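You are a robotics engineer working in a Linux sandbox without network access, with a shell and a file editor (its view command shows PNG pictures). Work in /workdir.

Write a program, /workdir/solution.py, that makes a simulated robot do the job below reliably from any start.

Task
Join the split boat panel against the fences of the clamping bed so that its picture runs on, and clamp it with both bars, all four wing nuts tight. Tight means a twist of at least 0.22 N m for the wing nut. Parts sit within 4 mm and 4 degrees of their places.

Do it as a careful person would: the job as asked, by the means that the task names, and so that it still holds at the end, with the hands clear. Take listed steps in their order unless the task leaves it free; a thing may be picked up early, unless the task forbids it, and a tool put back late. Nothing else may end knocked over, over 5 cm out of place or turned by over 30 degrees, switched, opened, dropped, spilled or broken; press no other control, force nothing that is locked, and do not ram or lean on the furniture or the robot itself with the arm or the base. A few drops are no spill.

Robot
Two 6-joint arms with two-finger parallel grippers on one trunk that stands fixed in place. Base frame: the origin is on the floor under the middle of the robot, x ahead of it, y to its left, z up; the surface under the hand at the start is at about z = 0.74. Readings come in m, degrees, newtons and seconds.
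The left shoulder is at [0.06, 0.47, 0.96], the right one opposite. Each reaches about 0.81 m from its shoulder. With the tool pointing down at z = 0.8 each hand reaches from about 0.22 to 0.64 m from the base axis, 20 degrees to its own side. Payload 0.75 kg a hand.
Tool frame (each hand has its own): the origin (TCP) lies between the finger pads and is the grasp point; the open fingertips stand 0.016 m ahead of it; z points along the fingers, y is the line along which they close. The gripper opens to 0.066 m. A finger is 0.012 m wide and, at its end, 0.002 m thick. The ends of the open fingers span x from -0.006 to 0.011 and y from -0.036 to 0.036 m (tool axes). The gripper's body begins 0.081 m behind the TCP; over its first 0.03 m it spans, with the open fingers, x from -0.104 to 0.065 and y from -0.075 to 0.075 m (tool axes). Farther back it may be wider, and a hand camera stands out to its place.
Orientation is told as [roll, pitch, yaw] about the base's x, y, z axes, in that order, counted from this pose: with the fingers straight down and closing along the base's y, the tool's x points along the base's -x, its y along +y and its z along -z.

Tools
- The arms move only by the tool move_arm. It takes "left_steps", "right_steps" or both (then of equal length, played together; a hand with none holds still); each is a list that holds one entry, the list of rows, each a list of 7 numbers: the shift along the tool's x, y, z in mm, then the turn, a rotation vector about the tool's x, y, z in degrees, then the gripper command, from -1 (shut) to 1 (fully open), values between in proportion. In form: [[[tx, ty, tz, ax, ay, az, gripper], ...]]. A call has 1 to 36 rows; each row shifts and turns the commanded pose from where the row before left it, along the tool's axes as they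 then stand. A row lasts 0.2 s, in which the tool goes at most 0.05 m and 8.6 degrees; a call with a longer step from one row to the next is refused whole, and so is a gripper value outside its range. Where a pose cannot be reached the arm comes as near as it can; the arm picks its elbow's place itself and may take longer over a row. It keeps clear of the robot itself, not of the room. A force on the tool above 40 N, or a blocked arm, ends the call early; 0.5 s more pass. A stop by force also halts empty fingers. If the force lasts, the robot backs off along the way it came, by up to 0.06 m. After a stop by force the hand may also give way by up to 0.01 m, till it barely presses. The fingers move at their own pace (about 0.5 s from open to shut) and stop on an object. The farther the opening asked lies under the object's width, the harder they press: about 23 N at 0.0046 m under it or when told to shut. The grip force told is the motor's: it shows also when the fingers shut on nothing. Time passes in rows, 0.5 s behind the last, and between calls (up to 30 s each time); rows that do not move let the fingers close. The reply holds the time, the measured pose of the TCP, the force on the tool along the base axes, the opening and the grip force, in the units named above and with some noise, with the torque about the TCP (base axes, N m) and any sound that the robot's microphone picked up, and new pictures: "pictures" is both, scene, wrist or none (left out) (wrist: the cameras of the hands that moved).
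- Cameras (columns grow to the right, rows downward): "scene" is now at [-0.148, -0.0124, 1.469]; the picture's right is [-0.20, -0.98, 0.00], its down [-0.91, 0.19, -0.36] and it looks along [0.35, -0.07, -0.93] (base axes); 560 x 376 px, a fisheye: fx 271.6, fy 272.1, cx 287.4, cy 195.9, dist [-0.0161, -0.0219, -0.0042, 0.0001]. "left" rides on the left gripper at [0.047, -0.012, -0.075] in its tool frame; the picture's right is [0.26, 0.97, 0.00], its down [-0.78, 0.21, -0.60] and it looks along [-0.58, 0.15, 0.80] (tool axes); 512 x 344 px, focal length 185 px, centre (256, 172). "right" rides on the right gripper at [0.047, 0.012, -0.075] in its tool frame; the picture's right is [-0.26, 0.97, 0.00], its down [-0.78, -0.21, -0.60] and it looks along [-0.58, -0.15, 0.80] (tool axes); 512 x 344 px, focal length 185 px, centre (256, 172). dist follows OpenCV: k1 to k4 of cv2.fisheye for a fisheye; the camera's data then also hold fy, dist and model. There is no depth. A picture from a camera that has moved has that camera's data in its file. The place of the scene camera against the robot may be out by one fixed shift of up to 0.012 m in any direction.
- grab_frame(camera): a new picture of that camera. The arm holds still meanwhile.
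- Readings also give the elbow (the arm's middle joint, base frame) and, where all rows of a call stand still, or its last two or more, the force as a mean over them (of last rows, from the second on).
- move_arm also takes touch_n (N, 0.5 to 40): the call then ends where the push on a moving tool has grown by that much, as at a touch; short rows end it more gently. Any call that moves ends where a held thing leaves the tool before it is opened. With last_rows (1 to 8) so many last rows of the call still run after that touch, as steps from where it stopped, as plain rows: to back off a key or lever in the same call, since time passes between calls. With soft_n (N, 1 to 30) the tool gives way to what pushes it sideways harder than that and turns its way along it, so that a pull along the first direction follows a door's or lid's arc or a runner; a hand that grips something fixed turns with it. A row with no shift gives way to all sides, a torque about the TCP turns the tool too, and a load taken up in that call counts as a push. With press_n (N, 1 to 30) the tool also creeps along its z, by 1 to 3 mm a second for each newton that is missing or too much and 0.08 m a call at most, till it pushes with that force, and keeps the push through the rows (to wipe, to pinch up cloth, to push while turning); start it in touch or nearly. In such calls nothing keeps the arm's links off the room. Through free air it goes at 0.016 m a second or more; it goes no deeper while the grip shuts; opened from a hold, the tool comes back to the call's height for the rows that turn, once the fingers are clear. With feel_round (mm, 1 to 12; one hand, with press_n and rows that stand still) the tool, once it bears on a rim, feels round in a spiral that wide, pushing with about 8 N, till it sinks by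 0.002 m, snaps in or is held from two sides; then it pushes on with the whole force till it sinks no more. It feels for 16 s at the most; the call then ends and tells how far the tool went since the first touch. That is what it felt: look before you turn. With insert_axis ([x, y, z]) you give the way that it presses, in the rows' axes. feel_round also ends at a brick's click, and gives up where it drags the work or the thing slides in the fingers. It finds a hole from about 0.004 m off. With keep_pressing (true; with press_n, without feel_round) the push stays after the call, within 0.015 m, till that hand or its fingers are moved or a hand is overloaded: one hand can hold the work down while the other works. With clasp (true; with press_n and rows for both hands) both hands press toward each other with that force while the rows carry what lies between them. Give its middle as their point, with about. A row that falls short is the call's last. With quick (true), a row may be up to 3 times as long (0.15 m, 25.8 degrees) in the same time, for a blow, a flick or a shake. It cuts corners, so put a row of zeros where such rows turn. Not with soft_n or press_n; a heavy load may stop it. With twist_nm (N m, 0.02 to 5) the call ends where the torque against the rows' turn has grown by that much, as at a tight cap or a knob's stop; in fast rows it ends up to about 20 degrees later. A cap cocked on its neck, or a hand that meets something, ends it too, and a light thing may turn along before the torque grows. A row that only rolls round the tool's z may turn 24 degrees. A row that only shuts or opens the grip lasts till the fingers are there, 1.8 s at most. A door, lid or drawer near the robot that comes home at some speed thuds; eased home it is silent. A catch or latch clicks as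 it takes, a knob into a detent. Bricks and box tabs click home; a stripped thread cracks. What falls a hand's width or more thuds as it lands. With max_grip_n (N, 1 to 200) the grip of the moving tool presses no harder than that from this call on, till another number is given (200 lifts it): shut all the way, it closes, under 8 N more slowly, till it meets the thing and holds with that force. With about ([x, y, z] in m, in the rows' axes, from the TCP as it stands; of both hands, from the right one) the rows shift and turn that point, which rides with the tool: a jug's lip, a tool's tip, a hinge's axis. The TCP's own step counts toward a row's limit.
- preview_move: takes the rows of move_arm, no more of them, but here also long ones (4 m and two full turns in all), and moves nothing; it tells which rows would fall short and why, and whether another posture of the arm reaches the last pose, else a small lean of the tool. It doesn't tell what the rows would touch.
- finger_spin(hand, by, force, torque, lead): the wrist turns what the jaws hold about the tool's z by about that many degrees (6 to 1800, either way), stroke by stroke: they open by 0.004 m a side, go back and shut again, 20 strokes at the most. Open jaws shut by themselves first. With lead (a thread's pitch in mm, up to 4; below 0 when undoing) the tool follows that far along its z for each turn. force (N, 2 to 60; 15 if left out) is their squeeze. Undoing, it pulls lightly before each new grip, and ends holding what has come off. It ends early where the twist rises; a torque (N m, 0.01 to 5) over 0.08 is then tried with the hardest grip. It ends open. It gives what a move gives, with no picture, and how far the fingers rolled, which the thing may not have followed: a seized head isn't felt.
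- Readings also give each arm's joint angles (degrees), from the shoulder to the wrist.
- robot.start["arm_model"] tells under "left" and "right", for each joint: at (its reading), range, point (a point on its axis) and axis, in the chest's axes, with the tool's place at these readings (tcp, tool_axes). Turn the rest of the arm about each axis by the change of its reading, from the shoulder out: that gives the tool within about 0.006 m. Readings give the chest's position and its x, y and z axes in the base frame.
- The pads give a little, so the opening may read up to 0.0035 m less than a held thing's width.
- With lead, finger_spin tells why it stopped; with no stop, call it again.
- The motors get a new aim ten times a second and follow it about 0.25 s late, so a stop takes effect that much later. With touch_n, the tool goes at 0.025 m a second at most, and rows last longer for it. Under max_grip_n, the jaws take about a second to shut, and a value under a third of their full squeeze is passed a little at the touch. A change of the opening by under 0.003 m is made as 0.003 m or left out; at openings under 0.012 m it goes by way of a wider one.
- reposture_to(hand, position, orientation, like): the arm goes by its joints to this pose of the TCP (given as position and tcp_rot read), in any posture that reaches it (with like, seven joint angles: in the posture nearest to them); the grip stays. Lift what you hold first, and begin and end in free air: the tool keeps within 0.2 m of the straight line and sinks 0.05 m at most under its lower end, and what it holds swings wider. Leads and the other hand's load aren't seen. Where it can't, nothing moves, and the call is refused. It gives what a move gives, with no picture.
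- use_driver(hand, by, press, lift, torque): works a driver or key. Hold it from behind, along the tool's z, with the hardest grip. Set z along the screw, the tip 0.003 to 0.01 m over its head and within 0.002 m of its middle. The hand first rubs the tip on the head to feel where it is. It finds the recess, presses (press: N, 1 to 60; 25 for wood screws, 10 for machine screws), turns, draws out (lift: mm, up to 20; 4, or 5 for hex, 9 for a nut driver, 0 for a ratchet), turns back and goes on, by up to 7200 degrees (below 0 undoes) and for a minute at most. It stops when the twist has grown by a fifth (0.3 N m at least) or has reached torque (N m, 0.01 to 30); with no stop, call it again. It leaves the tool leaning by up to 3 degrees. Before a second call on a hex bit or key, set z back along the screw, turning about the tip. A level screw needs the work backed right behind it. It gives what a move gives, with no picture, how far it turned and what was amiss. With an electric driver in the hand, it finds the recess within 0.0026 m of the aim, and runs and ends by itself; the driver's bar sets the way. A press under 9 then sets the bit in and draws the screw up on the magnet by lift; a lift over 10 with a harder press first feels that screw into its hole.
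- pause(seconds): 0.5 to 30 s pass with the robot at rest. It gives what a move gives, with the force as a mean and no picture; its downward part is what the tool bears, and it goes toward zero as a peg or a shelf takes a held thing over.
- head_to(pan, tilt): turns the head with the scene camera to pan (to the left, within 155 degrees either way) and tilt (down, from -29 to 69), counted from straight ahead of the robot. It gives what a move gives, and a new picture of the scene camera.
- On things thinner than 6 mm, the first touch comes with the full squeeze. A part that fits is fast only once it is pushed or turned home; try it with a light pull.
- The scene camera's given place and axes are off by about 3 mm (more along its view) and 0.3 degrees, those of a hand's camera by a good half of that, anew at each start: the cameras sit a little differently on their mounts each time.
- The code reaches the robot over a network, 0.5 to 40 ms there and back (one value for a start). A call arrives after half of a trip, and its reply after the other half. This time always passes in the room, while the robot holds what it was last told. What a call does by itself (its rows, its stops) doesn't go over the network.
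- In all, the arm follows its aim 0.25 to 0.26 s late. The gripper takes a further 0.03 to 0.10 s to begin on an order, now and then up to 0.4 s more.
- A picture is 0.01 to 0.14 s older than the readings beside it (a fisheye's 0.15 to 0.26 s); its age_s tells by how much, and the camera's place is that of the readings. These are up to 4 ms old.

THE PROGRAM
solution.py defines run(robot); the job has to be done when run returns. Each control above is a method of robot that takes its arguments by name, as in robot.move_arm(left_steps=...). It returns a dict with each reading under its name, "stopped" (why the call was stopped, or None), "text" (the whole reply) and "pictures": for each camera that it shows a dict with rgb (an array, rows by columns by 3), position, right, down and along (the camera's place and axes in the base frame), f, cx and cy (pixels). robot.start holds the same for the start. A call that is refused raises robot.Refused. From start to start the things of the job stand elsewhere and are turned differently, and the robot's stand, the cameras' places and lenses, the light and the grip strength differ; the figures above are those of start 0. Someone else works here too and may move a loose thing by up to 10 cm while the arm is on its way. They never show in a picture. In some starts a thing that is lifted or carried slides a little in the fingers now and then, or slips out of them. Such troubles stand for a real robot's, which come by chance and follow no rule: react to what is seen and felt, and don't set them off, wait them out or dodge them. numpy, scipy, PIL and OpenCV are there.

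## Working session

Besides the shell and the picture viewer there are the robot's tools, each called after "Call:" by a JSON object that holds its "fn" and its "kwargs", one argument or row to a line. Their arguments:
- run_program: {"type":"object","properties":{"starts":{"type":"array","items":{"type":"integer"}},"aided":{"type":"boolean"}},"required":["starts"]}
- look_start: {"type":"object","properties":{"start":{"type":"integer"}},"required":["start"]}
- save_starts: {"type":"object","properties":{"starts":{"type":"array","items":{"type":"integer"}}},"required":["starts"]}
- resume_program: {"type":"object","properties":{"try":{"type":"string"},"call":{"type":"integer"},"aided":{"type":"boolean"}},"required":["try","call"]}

Start 0 reads:
time_s: 0.0
left_position: [0.3541, 0.3037, 1.0502]
left_tcp_rot: [0.3, 0.6, 0.0]
left_contact_force: [0.0, 0.0, 0.0]
left_moment: [-0.01, 0.0, -0.01]
left_width: 0.0659
left_finger_force: 0.2
left_joint angles: [29.5, -3.6, 0.0, 96.1, 0.1, 88.2, 29.4]
left_elbow: [0.0951, 0.4498, 1.263]
right_position: [0.3522, -0.0302, 0.9662]
right_tcp_rot: [-0.8, 0.5, 0.0]
right_contact_force: [0.1, -0.7, 0.0]
right_moment: [0.0, 0.0, 0.03]
right_width: 0.0659
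right_finger_force: 0.1
right_joint angles: [56.4, 37.9, 0.0, 51.0, 0.0, 92.1, 56.3]
right_elbow: [0.1881, -0.2769, 1.1599]
chest position: [0.0001, 0.0001, 0.9601]
chest axes: [[1.0, 0.0, 0.0], [0.0, 1.0, 0.0], [0.0, 0.0, 1.0]]
head pan, tilt: [-11.8, 68.8]
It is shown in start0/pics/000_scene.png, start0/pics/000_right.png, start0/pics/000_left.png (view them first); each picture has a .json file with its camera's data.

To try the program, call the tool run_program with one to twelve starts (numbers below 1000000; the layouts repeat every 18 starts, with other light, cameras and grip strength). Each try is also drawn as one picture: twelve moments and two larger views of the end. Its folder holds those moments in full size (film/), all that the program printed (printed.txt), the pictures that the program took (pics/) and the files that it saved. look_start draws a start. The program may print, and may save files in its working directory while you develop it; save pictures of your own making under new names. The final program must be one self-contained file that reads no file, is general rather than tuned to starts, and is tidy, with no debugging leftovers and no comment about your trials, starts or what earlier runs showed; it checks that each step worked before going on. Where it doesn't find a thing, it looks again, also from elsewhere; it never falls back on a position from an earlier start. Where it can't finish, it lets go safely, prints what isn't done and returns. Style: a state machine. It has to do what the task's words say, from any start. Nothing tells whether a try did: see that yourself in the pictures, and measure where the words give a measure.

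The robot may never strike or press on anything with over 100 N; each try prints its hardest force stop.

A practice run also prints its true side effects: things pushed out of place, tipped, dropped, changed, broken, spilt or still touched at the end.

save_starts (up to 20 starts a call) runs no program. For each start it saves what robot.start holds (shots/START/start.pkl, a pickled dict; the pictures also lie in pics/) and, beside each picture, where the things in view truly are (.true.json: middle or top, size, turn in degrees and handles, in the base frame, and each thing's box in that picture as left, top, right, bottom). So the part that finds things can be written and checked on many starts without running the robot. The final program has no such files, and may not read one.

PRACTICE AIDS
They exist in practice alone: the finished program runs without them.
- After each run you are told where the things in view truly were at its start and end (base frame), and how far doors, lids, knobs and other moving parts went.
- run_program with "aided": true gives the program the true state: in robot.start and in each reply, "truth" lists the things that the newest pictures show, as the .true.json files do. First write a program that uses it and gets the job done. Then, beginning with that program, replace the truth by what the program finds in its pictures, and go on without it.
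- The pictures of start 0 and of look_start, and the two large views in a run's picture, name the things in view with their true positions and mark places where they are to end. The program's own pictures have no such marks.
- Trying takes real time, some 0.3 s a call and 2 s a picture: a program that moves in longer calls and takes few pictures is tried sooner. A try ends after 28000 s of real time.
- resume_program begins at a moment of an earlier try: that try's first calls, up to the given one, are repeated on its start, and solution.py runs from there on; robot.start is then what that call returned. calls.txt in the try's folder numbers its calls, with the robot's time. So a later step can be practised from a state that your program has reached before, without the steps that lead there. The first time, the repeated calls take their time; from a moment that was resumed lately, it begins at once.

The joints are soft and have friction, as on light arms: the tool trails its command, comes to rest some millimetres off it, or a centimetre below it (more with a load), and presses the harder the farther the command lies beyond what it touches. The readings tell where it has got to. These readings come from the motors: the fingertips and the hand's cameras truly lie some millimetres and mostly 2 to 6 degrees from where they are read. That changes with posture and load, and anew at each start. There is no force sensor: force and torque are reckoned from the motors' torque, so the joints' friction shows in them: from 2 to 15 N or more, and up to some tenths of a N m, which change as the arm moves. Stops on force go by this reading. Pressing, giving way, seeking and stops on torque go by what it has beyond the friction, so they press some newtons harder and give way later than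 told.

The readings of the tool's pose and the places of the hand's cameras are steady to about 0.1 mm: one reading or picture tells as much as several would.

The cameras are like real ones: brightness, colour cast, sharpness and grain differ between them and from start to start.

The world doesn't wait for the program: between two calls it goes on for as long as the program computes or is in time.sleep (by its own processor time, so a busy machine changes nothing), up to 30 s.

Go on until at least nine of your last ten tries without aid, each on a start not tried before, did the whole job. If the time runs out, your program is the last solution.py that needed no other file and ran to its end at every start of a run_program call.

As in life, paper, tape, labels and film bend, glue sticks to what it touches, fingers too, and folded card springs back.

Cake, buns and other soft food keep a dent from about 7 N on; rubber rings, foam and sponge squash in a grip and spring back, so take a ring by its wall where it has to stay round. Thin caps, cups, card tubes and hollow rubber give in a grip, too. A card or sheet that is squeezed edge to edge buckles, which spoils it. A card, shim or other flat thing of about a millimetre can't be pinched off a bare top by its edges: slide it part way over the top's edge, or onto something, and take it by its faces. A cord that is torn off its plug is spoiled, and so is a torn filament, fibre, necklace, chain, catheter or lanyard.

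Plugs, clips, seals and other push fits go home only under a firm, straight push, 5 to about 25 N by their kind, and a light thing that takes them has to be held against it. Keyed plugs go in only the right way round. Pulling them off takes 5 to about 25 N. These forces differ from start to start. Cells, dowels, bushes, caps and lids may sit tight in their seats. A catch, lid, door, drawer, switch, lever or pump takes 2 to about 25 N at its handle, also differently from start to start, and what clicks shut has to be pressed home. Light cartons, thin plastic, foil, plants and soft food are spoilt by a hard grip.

```bash
cd /workdir; ls -laR . | head -50; cat start0/pics/*.json; nproc; python3 -c "import cv2, numpy, scipy; print(cv2.__version__, numpy.__version__, scipy.__version__)"
```

```text
.:
total 16
drwxr-xr-x  4 agent agent 4096 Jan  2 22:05 .
drwxr-xr-x 22 root  root  4096 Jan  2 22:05 ..
drwxr-xr-x  2 agent agent 4096 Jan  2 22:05 pics
drwxr-xr-x  3 agent agent 4096 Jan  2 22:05 start0

./pics:
total 8
drwxr-xr-x 2 agent agent 4096 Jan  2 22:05 .
drwxr-xr-x 4 agent agent 4096 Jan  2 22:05 ..

./start0:
total 12
drwxr-xr-x 3 agent agent 4096 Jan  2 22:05 .
drwxr-xr-x 4 agent agent 4096 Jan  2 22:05 ..
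drwxr-xr-x 2 agent agent 4096 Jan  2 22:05 pics

./start0/pics:
total 864
drwxr-xr-x 2 agent agent   4096 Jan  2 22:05 .
drwxr-xr-x 3 agent agent   4096 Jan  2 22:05 ..
-rw-r--r-- 1 agent agent    197 Jan  1  1970 000_left.json
-rw-r--r-- 1 agent agent 256080 Jan  1  1970 000_left.png
-rw-r--r-- 1 agent agent    200 Jan  1  1970 000_right.json
-rw-r--r-- 1 agent agent 247125 Jan  1  1970 000_right.png
-rw-r--r-- 1 agent agent    276 Jan  1  1970 000_scene.json
-rw-r--r-- 1 agent agent 356213 Jan  1  1970 000_scene.png
{"position": [0.3065, 0.291, 1.1264], "right": [-0.2552, 0.9668, 0.0065], "down": [0.7816, 0.2023, 0.5901], "along": [0.5693, 0.1556, -0.8073], "f": 184.8, "cx": 256.0, "cy": 172.0, "age_s": 0.042}{"position": [0.3052, -0.016, 1.0426], "right": [0.2566, 0.9663, -0.0164], "down": [0.7803, -0.1972, 0.5935], "along": [0.5703, -0.1651, -0.8047], "f": 184.8, "cx": 256.0, "cy": 172.0, "age_s": 0.028}{"position": [-0.148, -0.0124, 1.469], "right": [-0.2044, -0.9789, 0.0], "down": [-0.9124, 0.1905, -0.3624], "along": [0.3547, -0.0741, -0.932], "f": 271.6, "cx": 287.4, "cy": 195.9, "fy": 272.1, "dist": [-0.0161, -0.0219, -0.0042, 0.0001], "model": "fisheye", "age_s": 0.191}2
4.12.0 2.3.5 1.16.1
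```

View /workdir/start0/pics/000_scene.png

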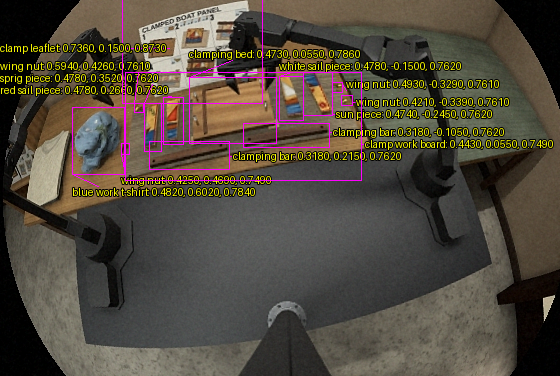

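View /workdir/start0/pics/000_right.png

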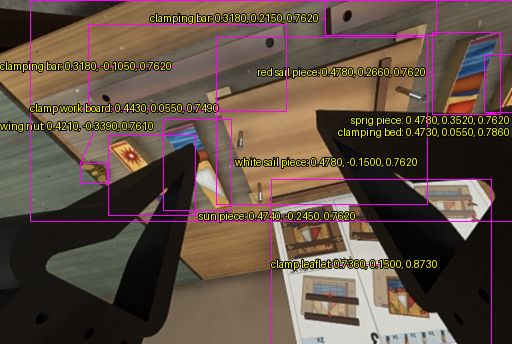

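View /workdir/start0/pics/000_left.png

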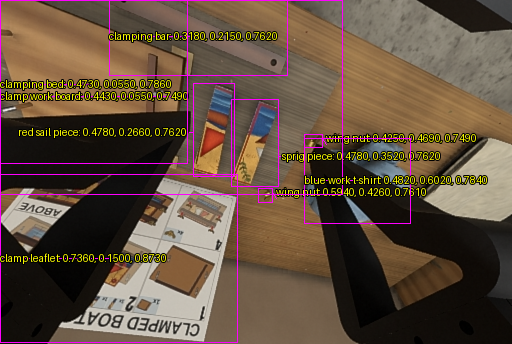

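Call:
{"fn": "save_starts", "kwargs": {
  "starts": [0,1,2,3,4,5,6,7,8,9,10,11,12,13,14,15,16,17]
}}

```text
shots/0: start.pkl, pics/000_scene.true.json, pics/000_right.true.json, pics/000_left.true.json
shots/1: start.pkl, pics/000_scene.true.json, pics/000_right.true.json, pics/000_left.true.json
shots/2: start.pkl, pics/000_scene.true.json, pics/000_right.true.json, pics/000_left.true.json
shots/3: start.pkl, pics/000_scene.true.json, pics/000_right.true.json, pics/000_left.true.json
shots/4: start.pkl, pics/000_scene.true.json, pics/000_right.true.json, pics/000_left.true.json
shots/5: start.pkl, pics/000_scene.true.json, pics/000_right.true.json, pics/000_left.true.json
shots/6: start.pkl, pics/000_scene.true.json, pics/000_right.true.json, pics/000_left.true.json
shots/7: start.pkl, pics/000_scene.true.json, pics/000_right.true.json, pics/000_left.true.json
shots/8: start.pkl, pics/000_scene.true.json, pics/000_right.true.json, pics/000_left.true.json
shots/9: start.pkl, pics/000_scene.true.json, pics/000_right.true.json, pics/000_left.true.json
shots/10: start.pkl, pics/000_scene.true.json, pics/000_right.true.json, pics/000_left.true.json
shots/11: start.pkl, pics/000_scene.true.json, pics/000_right.true.json, pics/000_left.true.json
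shots/12: start.pkl, pics/000_scene.true.json, pics/000_right.true.json, pics/000_left.true.json
shots/13: start.pkl, pics/000_scene.true.json, pics/000_right.true.json, pics/000_left.true.json
shots/14: start.pkl, pics/000_scene.true.json, pics/000_right.true.json, pics/000_left.true.json
shots/15: start.pkl, pics/000_scene.true.json, pics/000_right.true.json, pics/000_left.true.json
shots/16: start.pkl, pics/000_scene.true.json, pics/000_right.true.json, pics/000_left.true.json
shots/17: start.pkl, pics/000_scene.true.json, pics/000_right.true.json, pics/000_left.true.json
```

Call:
{"fn": "look_start", "kwargs": {
  "start": 1
}}

```text
time_s: 0.0
left_position: [0.3712, 0.2483, 1.0064]
left_tcp_rot: [0.4, 0.6, 0.0]
left_contact_force: [0.6, -0.3, 0.1]
left_moment: [0.01, -0.01, -0.03]
left_width: 0.0659
left_finger_force: 0.1
left_joint angles: [35.4, 5.5, 0.0, 93.5, 0.1, 81.7, 35.3]
left_elbow: [0.1321, 0.4189, 1.253]
right_position: [0.2794, -0.0786, 1.0651]
right_tcp_rot: [-0.7, 0.3, 0.1]
right_contact_force: [0.1, -0.1, -0.3]
right_moment: [-0.06, 0.0, 0.0]
right_width: 0.0659
right_finger_force: 0.1
right_joint angles: [60.8, 19.1, 0.0, 63.1, 0.0, 98.6, 60.6]
right_elbow: [0.1352, -0.335, 1.2239]
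chest position: [0.0, 0.0001, 0.9599]
chest axes: [[1.0, 0.0, 0.0], [0.0, 1.0, 0.0], [0.0, 0.0, 1.0]]
head pan, tilt: [-22.7, 68.8]
pictures: runs/002_start1/pics/000_scene.png, runs/002_start1/pics/000_right.png, runs/002_start1/pics/000_left.png
```

```bash
cd /workdir; ls shots/0 shots/0/pics runs runs/*; cat shots/0/pics/000_scene.true.json; echo; cat shots/0/pics/000_right.true.json; python3 -c "
import pickle
s=pickle.load(open('shots/0/start.pkl','rb'))
for k,v in s.items():
    if k=='pictures':
        for c,p in v.items(): print(c,{a:(b if a!='rgb' else b.shape) for a,b in p.items()})
    else: print(k,':',v)
"
```

```text
runs:
002_start1

runs/002_start1:
pics

shots/0:
pics
start.pkl

shots/0/pics:
000_left.json
000_left.png
000_left.true.json
000_right.json
000_right.png
000_right.true.json
000_scene.json
000_scene.png
000_scene.true.json
{"time_s": 0.0, "things": [{"name": "sun piece", "centre": [0.474, -0.245, 0.762], "size": [0.048, 0.19, 0.02], "yaw": 92.0, "tilt": 0, "foot_top_z": [0.752, 0.772], "box": [303, 72, 332, 115]}, {"name": "red sail piece", "centre": [0.478, 0.266, 0.762], "size": [0.055, 0.19, 0.02], "yaw": -90.0, "tilt": 0, "foot_top_z": [0.752, 0.772], "box": [163, 97, 183, 144]}, {"name": "white sail piece", "centre": [0.478, -0.15, 0.762], "size": [0.05, 0.19, 0.02], "yaw": -90.0, "tilt": 0, "foot_top_z": [0.752, 0.772], "box": [279, 76, 303, 120]}, {"name": "sprig piece", "centre": [0.478, 0.352, 0.762], "size": [0.047, 0.19, 0.02], "yaw": -90.0, "tilt": 0, "foot_top_z": [0.752, 0.772], "box": [144, 103, 161, 151]}, {"name": "clamping bar", "centre": [0.318, 0.215, 0.762], "size": [0.266, 0.026, 0.02], "yaw": -90.0, "tilt": 0, "foot_top_z": [0.752, 0.772], "box": [149, 141, 229, 169]}, {"name": "clamping bar", "centre": [0.318, -0.105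, 0.762], "size": [0.266, 0.026, 0.02], "yaw": -90.0, "tilt": 0, "foot_top_z": [0.752, 0.772], "box": [243, 123, 329, 147]}, {"name": "wing nut", "centre": [0.594, 0.426, 0.761], "size": [0.042, 0.018, 0.024], "yaw": 48.0, "tilt": 90, "foot_top_z": [0.752, 0.77], "box": [134, 103, 143, 112]}, {"name": "wing nut", "centre": [0.493, -0.329, 0.761], "size": [0.042, 0.018, 0.024], "yaw": -166.0, "tilt": 90, "foot_top_z": [0.752, 0.77], "box": [332, 82, 342, 92]}, {"name": "wing nut", "centre": [0.425, 0.469, 0.749], "size": [0.042, 0.018, 0.024], "yaw": -86.0, "tilt": 90, "foot_top_z": [0.734, 0.765], "box": [121, 143, 129, 154]}, {"name": "wing nut", "centre": [0.421, -0.339, 0.761], "size": [0.042, 0.018, 0.024], "yaw": 8.0, "tilt": 90, "foot_top_z": [0.752, 0.77], "box": [341, 95, 352, 105]}, {"name": "clamp work board", "centre": [0.443, 0.055, 0.749], "size": [0.8, 0.301, 0.019], "yaw": -90.0, "tilt": 0, "foot_top_z": [0.74, 0.759], "box": [125, 72, 361, 180]}, {"name": "clamping bed", "centre": [0.473, 0.055, 0.786], "size": [0.27, 0.22, 0.069], "yaw": -90.0, "tilt": 0, "foot_top_z": [0.752, 0.821], "box": [189, 77, 276, 143]}, {"name": "blue work t-shirt", "centre": [0.482, 0.602, 0.784], "corners": [[0.397, 0.703, 0.742], [0.419, 0.527, 0.801], [0.572, 0.531, 0.743], [0.547, 0.75, 0.747]], "top_z": 0.884, "own_corners": [[0.576, 0.61, 0.744], [0.472, 0.583, 0.742], [0.563, 0.731, 0.752], [0.551, 0.543, 0.741]], "lies_open": 0.12, "neck": [0.372, 0.634, 0.744], "box": [72, 107, 124, 174]}, {"name": "clamp leaflet", "centre": [0.736, 0.15, 0.873], "size": [0.42, 0.193, 0.265], "yaw": -91.0, "tilt": 0, "foot_top_z": [0.74, 1.005], "box": [122, -1, 262, 103]}]}
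{"time_s": 0.0, "things": [{"name": "sun piece", "centre": [0.474, -0.245, 0.762], "size": [0.048, 0.19, 0.02], "yaw": 92.0, "tilt": 0, "foot_top_z": [0.752, 0.772], "box": [108, 135, 195, 215]}, {"name": "red sail piece", "centre": [0.478, 0.266, 0.762], "size": [0.055, 0.19, 0.02], "yaw": -90.0, "tilt": 0, "foot_top_z": [0.752, 0.772], "box": [432, 32, 500, 114]}, {"name": "white sail piece", "centre": [0.478, -0.15, 0.762], "size": [0.05, 0.19, 0.02], "yaw": -90.0, "tilt": 0, "foot_top_z": [0.752, 0.772], "box": [163, 119, 231, 210]}, {"name": "sprig piece", "centre": [0.478, 0.352, 0.762], "size": [0.047, 0.19, 0.02], "yaw": -90.0, "tilt": 0, "foot_top_z": [0.752, 0.772], "box": [484, 54, 512, 112]}, {"name": "clamping bar", "centre": [0.318, 0.215, 0.762], "size": [0.266, 0.026, 0.02], "yaw": -90.0, "tilt": 0, "foot_top_z": [0.752, 0.772], "box": [325, 0, 436, 35]}, {"name": "clamping bar", "centre": [0.318, -0.105, 0.762], "size": [0.266, 0.026, 0.02], "yaw": -90.0, "tilt": 0, "foot_top_z": [0.752, 0.772], "box": [88, 24, 286, 111]}, {"name": "wing nut", "centre": [0.594, 0.426, 0.761], "size": [0.042, 0.018, 0.024], "yaw": 48.0, "tilt": 90, "foot_top_z": [0.752, 0.77]}, {"name": "wing nut", "centre": [0.493, -0.329, 0.761], "size": [0.042, 0.018, 0.024], "yaw": -166.0, "tilt": 90, "foot_top_z": [0.752, 0.77]}, {"name": "wing nut", "centre": [0.425, 0.469, 0.749], "size": [0.042, 0.018, 0.024], "yaw": -86.0, "tilt": 90, "foot_top_z": [0.734, 0.765]}, {"name": "wing nut", "centre": [0.421, -0.339, 0.761], "size": [0.042, 0.018, 0.024], "yaw": 8.0, "tilt": 90, "foot_top_z": [0.752, 0.77], "box": [80, 163, 107, 183]}, {"name": "clamp work board", "centre": [0.443, 0.055, 0.749], "size": [0.8, 0.301, 0.019], "yaw": -90.0, "tilt": 0, "foot_top_z": [0.74, 0.759], "box":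 [30, 0, 512, 221]}, {"name": "clamping bed", "centre": [0.473, 0.055, 0.786], "size": [0.27, 0.22, 0.069], "yaw": -90.0, "tilt": 0, "foot_top_z": [0.752, 0.821], "box": [216, 37, 427, 204]}, {"name": "blue work t-shirt", "centre": [0.482, 0.602, 0.784], "corners": [[0.397, 0.703, 0.742], [0.419, 0.527, 0.801], [0.572, 0.531, 0.743], [0.547, 0.75, 0.747]], "top_z": 0.884, "own_corners": [[0.576, 0.61, 0.744], [0.472, 0.583, 0.742], [0.563, 0.731, 0.752], [0.551, 0.543, 0.741]], "lies_open": 0.12, "neck": [0.372, 0.634, 0.744]}, {"name": "clamp leaflet", "centre": [0.736, 0.15, 0.873], "size": [0.42, 0.193, 0.265], "yaw": -91.0, "tilt": 0, "foot_top_z": [0.74, 1.005], "box": [271, 179, 491, 344]}]}stopped : None
text : time_s: 0.0
left_position: [0.3541, 0.3037, 1.0502]
left_tcp_rot: [0.3, 0.6, 0.0]
left_contact_force: [0.0, 0.0, 0.0]
left_moment: [-0.01, 0.0, -0.01]
left_width: 0.0659
left_finger_force: 0.2
left_joint angles: [29.5, -3.6, 0.0, 96.1, 0.1, 88.2, 29.4]
left_elbow: [0.0951, 0.4498, 1.263]
right_position: [0.3522, -0.0302, 0.9662]
right_tcp_rot: [-0.8, 0.5, 0.0]
right_contact_force: [0.1, -0.7, 0.0]
right_moment: [0.0, 0.0, 0.03]
right_width: 0.0659
right_finger_force: 0.1
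right_joint angles: [56.4, 37.9, 0.0, 51.0, 0.0, 92.1, 56.3]
right_elbow: [0.1881, -0.2769, 1.1599]
chest position: [0.0001, 0.0001, 0.9601]
chest axes: [[1.0, 0.0, 0.0], [0.0, 1.0, 0.0], [0.0, 0.0, 1.0]]
head pan, tilt: [-11.8, 68.8]
time_s : 0.0
left_position : [0.3541, 0.3037, 1.0502]
left_tcp_rot : [0.3, 0.6, 0.0]
left_contact_force : [0.0, 0.0, 0.0]
left_moment : [-0.01, 0.0, -0.01]
left_width : 0.0659
left_finger_force : 0.2
left_joint angles : [29.5, -3.6, 0.0, 96.1, 0.1, 88.2, 29.4]
left_elbow : [0.0951, 0.4498, 1.263]
right_position : [0.3522, -0.0302, 0.9662]
right_tcp_rot : [-0.8, 0.5, 0.0]
right_contact_force : [0.1, -0.7, 0.0]
right_moment : [0.0, 0.0, 0.03]
right_width : 0.0659
right_finger_force : 0.1
right_joint angles : [56.4, 37.9, 0.0, 51.0, 0.0, 92.1, 56.3]
right_elbow : [0.1881, -0.2769, 1.1599]
chest position : [0.0001, 0.0001, 0.9601]
chest axes : [[1.0, 0.0, 0.0], [0.0, 1.0, 0.0], [0.0, 0.0, 1.0]]
head pan, tilt : [-11.8, 68.8]
scene {'position': array([-0.148 , -0.0124,  1.469 ]), 'right': array([-0.2044, -0.9789,  0.    ]), 'down': array([-0.9124,  0.1905, -0.3624]), 'along': array([ 0.3547, -0.0741, -0.932 ]), 'f': 271.6, 'cx': 287.4, 'cy': 195.9, 'fy': 272.1, 'dist': array([-0.0161, -0.0219, -0.0042,  0.0001]), 'model': 'fisheye', 'age_s': 0.191, 'rgb': (376, 560, 3)}
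right {'position': array([ 0.3052, -0.016 ,  1.0426]), 'right': array([ 0.2566,  0.9663, -0.0164]), 'down': array([ 0.7803, -0.1972,  0.5935]), 'along': array([ 0.5703, -0.1651, -0.8047]), 'f': 184.8, 'cx': 256.0, 'cy': 172.0, 'age_s': 0.028, 'rgb': (344, 512, 3)}
left {'position': array([0.3065, 0.291 , 1.1264]), 'right': array([-0.2552,  0.9668,  0.0065]), 'down': array([0.7816, 0.2023, 0.5901]), 'along': array([ 0.5693,  0.1556, -0.8073]), 'f': 184.8, 'cx': 256.0, 'cy': 172.0, 'age_s': 0.042, 'rgb': (344, 512, 3)}
arm_model : {'left': {'at': [29.46, -3.62, 0.0, 96.15, 0.08, 88.17, 29.41], 'range': [[-175.0, 175.0], [-104.0, 70.0], [0.0, 0.0], [2.0, 178.0], [-175.0, 175.0], [-105.0, 126.0], [-175.0, 175.0]], 'point': [[0.06, 0.47, -0.0481], [0.06, 0.47, 0.0], [0.06, 0.47, 0.0], [0.0953, 0.4501, 0.3032], [0.2692, 0.3518, 0.2943], [0.3562, 0.3027, 0.2899], [0.355, 0.3032, 0.1852]], 'axis': [[0.0, 0.0, -1.0], [0.4918, 0.8707, 0.0], [0.0, 0.0, 0.0], [0.4918, 0.8707, 0.0], [-0.8699, 0.4913, 0.0441], [0.4917, 0.8708, -0.0014], [0.0113, -0.0047, 0.9999]], 'slides': [False, False, False, False, False, False, False], 'tcp': [0.3541, 0.3037, 0.0902], 'tool_axes': [[-0.9999, -0.0002, 0.0105], [-0.0001, 1.0, 0.0047], [-0.0105, 0.0047, -0.9999]]}, 'right': {'at': [56.4, 37.94, 0.0, 50.95, 0.03, 92.09, 56.34], 'range': [[-175.0, 175.0], [-104.0, 70.0], [0.0, 0.0], [2.0, 178.0], [-175.0, 175.0], [-105.0, 126.0], [-175.0, 175.0]], 'point': [[0.06, -0.47, -0.048], [0.06, -0.47, 0.0], [0.06, -0.47, 0.0], [0.1881, -0.2773, 0.2], [0.2987, -0.1107, 0.2039], [0.3541, -0.0274, 0.2058], [0.353, -0.0289, 0.1011]], 'axis': [[0.0, 0.0, 1.0], [-0.8329, 0.5534, 0.0], [0.0, 0.0, 0.0], [-0.8329, 0.5534, 0.0], [0.5533, 0.8327, 0.0194], [-0.8329, 0.5534, 0.0006], [-0.01, -0.014, -0.9999]], 'slides': [False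, False, False, False, False, False, False], 'tcp': [0.3522, -0.0302, 0.0061], 'tool_axes': [[-1.0, -0.0002, 0.0092], [-0.0003, 0.9999, -0.014], [-0.0092, -0.014, -0.9999]]}}
```

View /workdir/runs/002_start1/pics/000_scene.png

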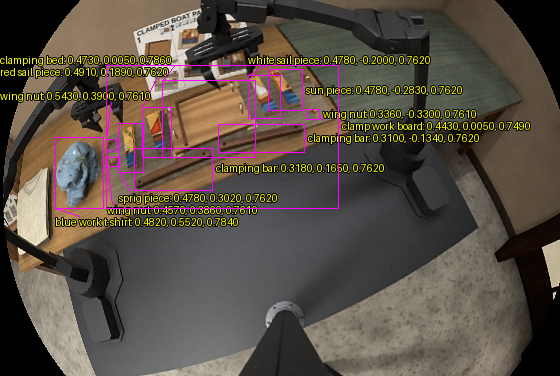

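```bash
cd /workdir; python3 -c "
import json,pickle
for s in range(18):
    t=json.load(open(f'shots/{s}/pics/000_scene.true.json'))['things']
    st=pickle.load(open(f'shots/{s}/start.pkl','rb'))
    print('---',s, st['left_position'], st['right_position'], st['head pan, tilt'], st['pictures']['scene']['position'])
    for x in t:
        if 'size' in x: print('  ',x['name'][:14].ljust(14),x['centre'],x['size'] if s<3 or 'piece' in x['name'] else '',x['yaw'],x['tilt'])
        else: print('  ',x['name'],x['centre'])
" > layouts.txt; head -110 layouts.txt
```

```text
--- 0 [0.3541, 0.3037, 1.0502] [0.3522, -0.0302, 0.9662] [-11.8, 68.8] [-0.148  -0.0124  1.469 ]
   sun piece      [0.474, -0.245, 0.762] [0.048, 0.19, 0.02] 92.0 0
   red sail piece [0.478, 0.266, 0.762] [0.055, 0.19, 0.02] -90.0 0
   white sail pie [0.478, -0.15, 0.762] [0.05, 0.19, 0.02] -90.0 0
   sprig piece    [0.478, 0.352, 0.762] [0.047, 0.19, 0.02] -90.0 0
   clamping bar   [0.318, 0.215, 0.762] [0.266, 0.026, 0.02] -90.0 0
   clamping bar   [0.318, -0.105, 0.762] [0.266, 0.026, 0.02] -90.0 0
   wing nut       [0.594, 0.426, 0.761] [0.042, 0.018, 0.024] 48.0 90
   wing nut       [0.493, -0.329, 0.761] [0.042, 0.018, 0.024] -166.0 90
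   wing nut       [0.425, 0.469, 0.749] [0.042, 0.018, 0.024] -86.0 90
   wing nut       [0.421, -0.339, 0.761] [0.042, 0.018, 0.024] 8.0 90
   clamp work boa [0.443, 0.055, 0.749] [0.8, 0.301, 0.019] -90.0 0
   clamping bed   [0.473, 0.055, 0.786] [0.27, 0.22, 0.069] -90.0 0
   blue work t-shirt [0.482, 0.602, 0.784]
   clamp leaflet  [0.736, 0.15, 0.873] [0.42, 0.193, 0.265] -91.0 0
--- 1 [0.3712, 0.2483, 1.0064] [0.2794, -0.0786, 1.0651] [-22.7, 68.8] [-0.1514 -0.0232  1.4689]
   sun piece      [0.478, -0.283, 0.762] [0.048, 0.19, 0.02] -90.0 0
   red sail piece [0.491, 0.189, 0.762] [0.055, 0.19, 0.02] -88.0 0
   white sail pie [0.478, -0.2, 0.762] [0.05, 0.19, 0.02] -90.0 0
   sprig piece    [0.478, 0.302, 0.762] [0.047, 0.19, 0.02] -90.0 0
   clamping bar   [0.318, 0.165, 0.762] [0.266, 0.026, 0.02] -90.0 0
   clamping bar   [0.31, -0.134, 0.762] [0.266, 0.026, 0.02] 83.0 0
   wing nut       [0.543, 0.39, 0.761] [0.042, 0.018, 0.024] -70.0 90
   wing nut       [0.457, 0.386, 0.761] [0.042, 0.018, 0.024] 77.0 90
   wing nut       [0.336, -0.33, 0.761] [0.042, 0.018, 0.024] -153.0 90
   clamping bed   [0.473, 0.005, 0.786] [0.27, 0.22, 0.069] -90.0 0
   clamp work boa [0.443, 0.005, 0.749] [0.8, 0.301, 0.019] -90.0 0
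   blue work t-shirt [0.482, 0.552, 0.784]
--- 2 [0.3773, 0.2716, 1.0096] [0.3501, -0.0506, 0.9974] [21.6, 58.8] [-0.1381  0.0273  1.4806]
   sun piece      [0.573, -0.347, 0.762] [0.048, 0.19, 0.02] -172.0 0
   red sail piece [0.478, 0.266, 0.762] [0.055, 0.19, 0.02] -90.0 0
   white sail pie [0.478, -0.15, 0.762] [0.05, 0.19, 0.02] -90.0 0
   sprig piece    [0.478, 0.352, 0.762] [0.047, 0.19, 0.02] -90.0 0
   clamping bar   [0.301, 0.331, 0.762] [0.266, 0.026, 0.02] 98.0 0
   clamping bar   [0.318, -0.105, 0.762] [0.266, 0.026, 0.02] -90.0 0
   wing nut       [0.473, -0.318, 0.761] [0.042, 0.018, 0.024] 123.0 90
   wing nut       [0.397, 0.462, 0.752] [0.042, 0.018, 0.024] 1.0 73
   wing nut       [0.413, -0.31, 0.764] [0.042, 0.018, 0.024] -90.0 0
   clamping bed   [0.473, 0.055, 0.786] [0.27, 0.22, 0.069] -90.0 0
   clamp work boa [0.443, 0.055, 0.749] [0.8, 0.301, 0.019] -90.0 0
   blue work t-shirt [0.482, 0.603, 0.784]
   clamp leaflet  [0.737, 0.006, 0.873] [0.42, 0.193, 0.265] -90.0 0
--- 3 [0.3217, 0.1483, 1.018] [0.329, -0.1309, 1.0312] [9.8, 39.2] [-0.1135  0.0162  1.51  ]
   sun piece      [0.528, -0.334, 0.762] [0.048, 0.19, 0.02] -90.0 0
   red sail piece [0.518, 0.179, 0.762] [0.055, 0.19, 0.02] -84.0 0
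   white sail pie [0.528, -0.25, 0.762] [0.05, 0.19, 0.02] -90.0 0
   sprig piece    [0.528, 0.252, 0.762] [0.047, 0.19, 0.02] -90.0 0
   clamping bar   [0.314, 0.164, 0.753]  -89.0 90
   clamping bar   [0.368, -0.205, 0.762]  -90.0 0
   wing nut       [0.527, 0.318, 0.761]  57.0 90
   wing nut       [0.583, -0.398, 0.761]  -63.0 90
   wing nut       [0.455, 0.339, 0.761]  -100.0 90
   wing nut       [0.391, -0.437, 0.761]  23.0 90
   clamp work boa [0.493, -0.045, 0.749]  -90.0 0
   clamping bed   [0.523, -0.045, 0.786]  -90.0 0
--- 4 [0.322, 0.1487, 1.0473] [0.3806, -0.1736, 0.9958] [11.3, 42.4] [-0.1166  0.0181  1.5047]
   sun piece      [0.407, -0.391, 0.762] [0.048, 0.19, 0.02] -3.0 0
   red sail piece [0.428, 0.166, 0.762] [0.055, 0.19, 0.02] -90.0 0
   white sail pie [0.428, -0.25, 0.762] [0.05, 0.19, 0.02] -90.0 0
   sprig piece    [0.428, 0.252, 0.762] [0.047, 0.19, 0.02] -90.0 0
   clamping bar   [0.238, 0.171, 0.761]  108.0 12
   clamping bar   [0.268, -0.205, 0.762]  -90.0 0
   wing nut       [0.483, 0.321, 0.761]  44.0 90
   wing nut       [0.504, -0.391, 0.761]  51.0 90
   wing nut       [0.297, 0.364, 0.75]  -39.0 87
   wing nut       [0.329, -0.463, 0.747]  -20.0 126
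   clamping bed   [0.423, -0.045, 0.786]  -90.0 0
   clamp work boa [0.393, -0.045, 0.749]  -90.0 0
   clamp leaflet  [0.686, 0.038, 0.873]  -83.0 0
--- 5 [0.3465, 0.0751, 1.0295] [0.3363, -0.2489, 1.061] [8.0, 51.2] [-0.1244  0.0116  1.4912]
   sun piece      [0.528, -0.433, 0.762] [0.048, 0.19, 0.02] -90.0 0
   red sail piece [0.528, 0.066, 0.762] [0.055, 0.19, 0.02] -90.0 0
   white sail pie [0.528, -0.35, 0.762] [0.05, 0.19, 0.02] -90.0 0
   sprig piece    [0.528, 0.152, 0.762] [0.047, 0.19, 0.02] -90.0 0
   clamping bar   [0.368, 0.015, 0.762]  -90.0 0
   clamping bar   [0.368, -0.305, 0.762]  -90.0 0
   wing nut       [0.591, 0.239, 0.761]  -5.0 90
   wing nut       [0.63, -0.538, 0.761]  28.0 90
   wing nut       [0.393, 0.198, 0.761]  129.0 90
   wing nut       [0.441, -0.506, 0.761]  -177.0 90
   clamp work boa [0.494, -0.145, 0.749]  -90.0 0
   clamping bed   [0.523, -0.145, 0.786]  -90.0 0
   blue work t-shirt [0.532, 0.403, 0.784]
--- 6 [0.3225, 0.147, 1.0652] [0.2698, -0.1083, 1.0824] [-11.9, 32.5] [-0.1097 -0.0206  1.5213]
   sun piece      [0.528, -0.334, 0.762] [0.048, 0.19, 0.02] -90.0 0
   red sail piece [0.497, 0.172, 0.762] [0.055, 0.19, 0.02] -99.0 0
   white sail pie [0.528, -0.25, 0.762] [0.05, 0.19, 0.02] -90.0 0
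   sprig piece    [0.528, 0.252, 0.762] [0.047, 0.19, 0.02] -90.0 0
   clamping bar   [0.333, 0.159, 0.76]  104.0 13
   clamping bar   [0.368, -0.205, 0.762]  -90.0 0
   wing nut       [0.571, 0.379, 0.748]  111.0 118
   wing nut       [0.531, -0.44, 0.761]  -123.0 90
   wing nut       [0.468, 0.364, 0.75]  -12.0 89
   wing nut       [0.43, -0.452, 0.75]  -157.0 86
   clamp work boa [0.493, -0.045, 0.749]  -90.0 0
   clamping bed   [0.523, -0.045, 0.786]  -90.0 0
--- 7 [0.3477, 0.2333, 1.0446] [0.3425, -0.0885, 1.0165] [-8.9, 64.0] [-0.1406 -0.0104  1.4743]
   sun piece      [0.528, -0.283, 0.762] [0.048, 0.19, 0.02] -90.0 0
   red sail piece [0.528, 0.216, 0.762] [0.055, 0.19, 0.02] -90.0 0
   white sail pie [0.528, -0.2, 0.762] [0.05, 0.19, 0.02] -90.0 0
   sprig piece    [0.528, 0.302, 0.762] [0.047, 0.19, 0.02] -90.0 0
   clamping bar   [0.314, 0.161, 0.753]  91.0 90
   clamping bar   [0.368, -0.155, 0.762]  -90.0 0
   wing nut       [0.627, 0.359, 0.761]  106.0 90
   wing nut       [0.657, -0.371, 0.75]  -149.0 89
   wing nut       [0.416, 0.399, 0.761]  -48.0 90
   wing nut       [0.431, -0.379, 0.761]  111.0 90
   clamp work boa [0.493, 0.005, 0.749]  -90.0 0
   clamping bed   [0.523, 0.005, 0.786]  -90.0 0
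   blue work t-shirt [0.532, 0.552, 0.784]
```

```bash
cd /workdir; mkdir -p v; python3 -c "
import cv2
a=cv2.imread('shots/0/pics/000_scene.png')[0:200,80:400]
cv2.imwrite('v/a.png',cv2.resize(a,None,fx=4,fy=4,interpolation=cv2.INTER_CUBIC))
a=cv2.imread('shots/0/pics/000_right.png')
cv2.imwrite('v/b.png',cv2.resize(a[::-1,::-1],None,fx=2.5,fy=2.5,interpolation=cv2.INTER_CUBIC))
a=cv2.imread('shots/0/pics/000_left.png')
cv2.imwrite('v/c.png',cv2.resize(a[::-1,::-1],None,fx=2.5,fy=2.5,interpolation=cv2.INTER_CUBIC))
"
```

```text
(no output)
```

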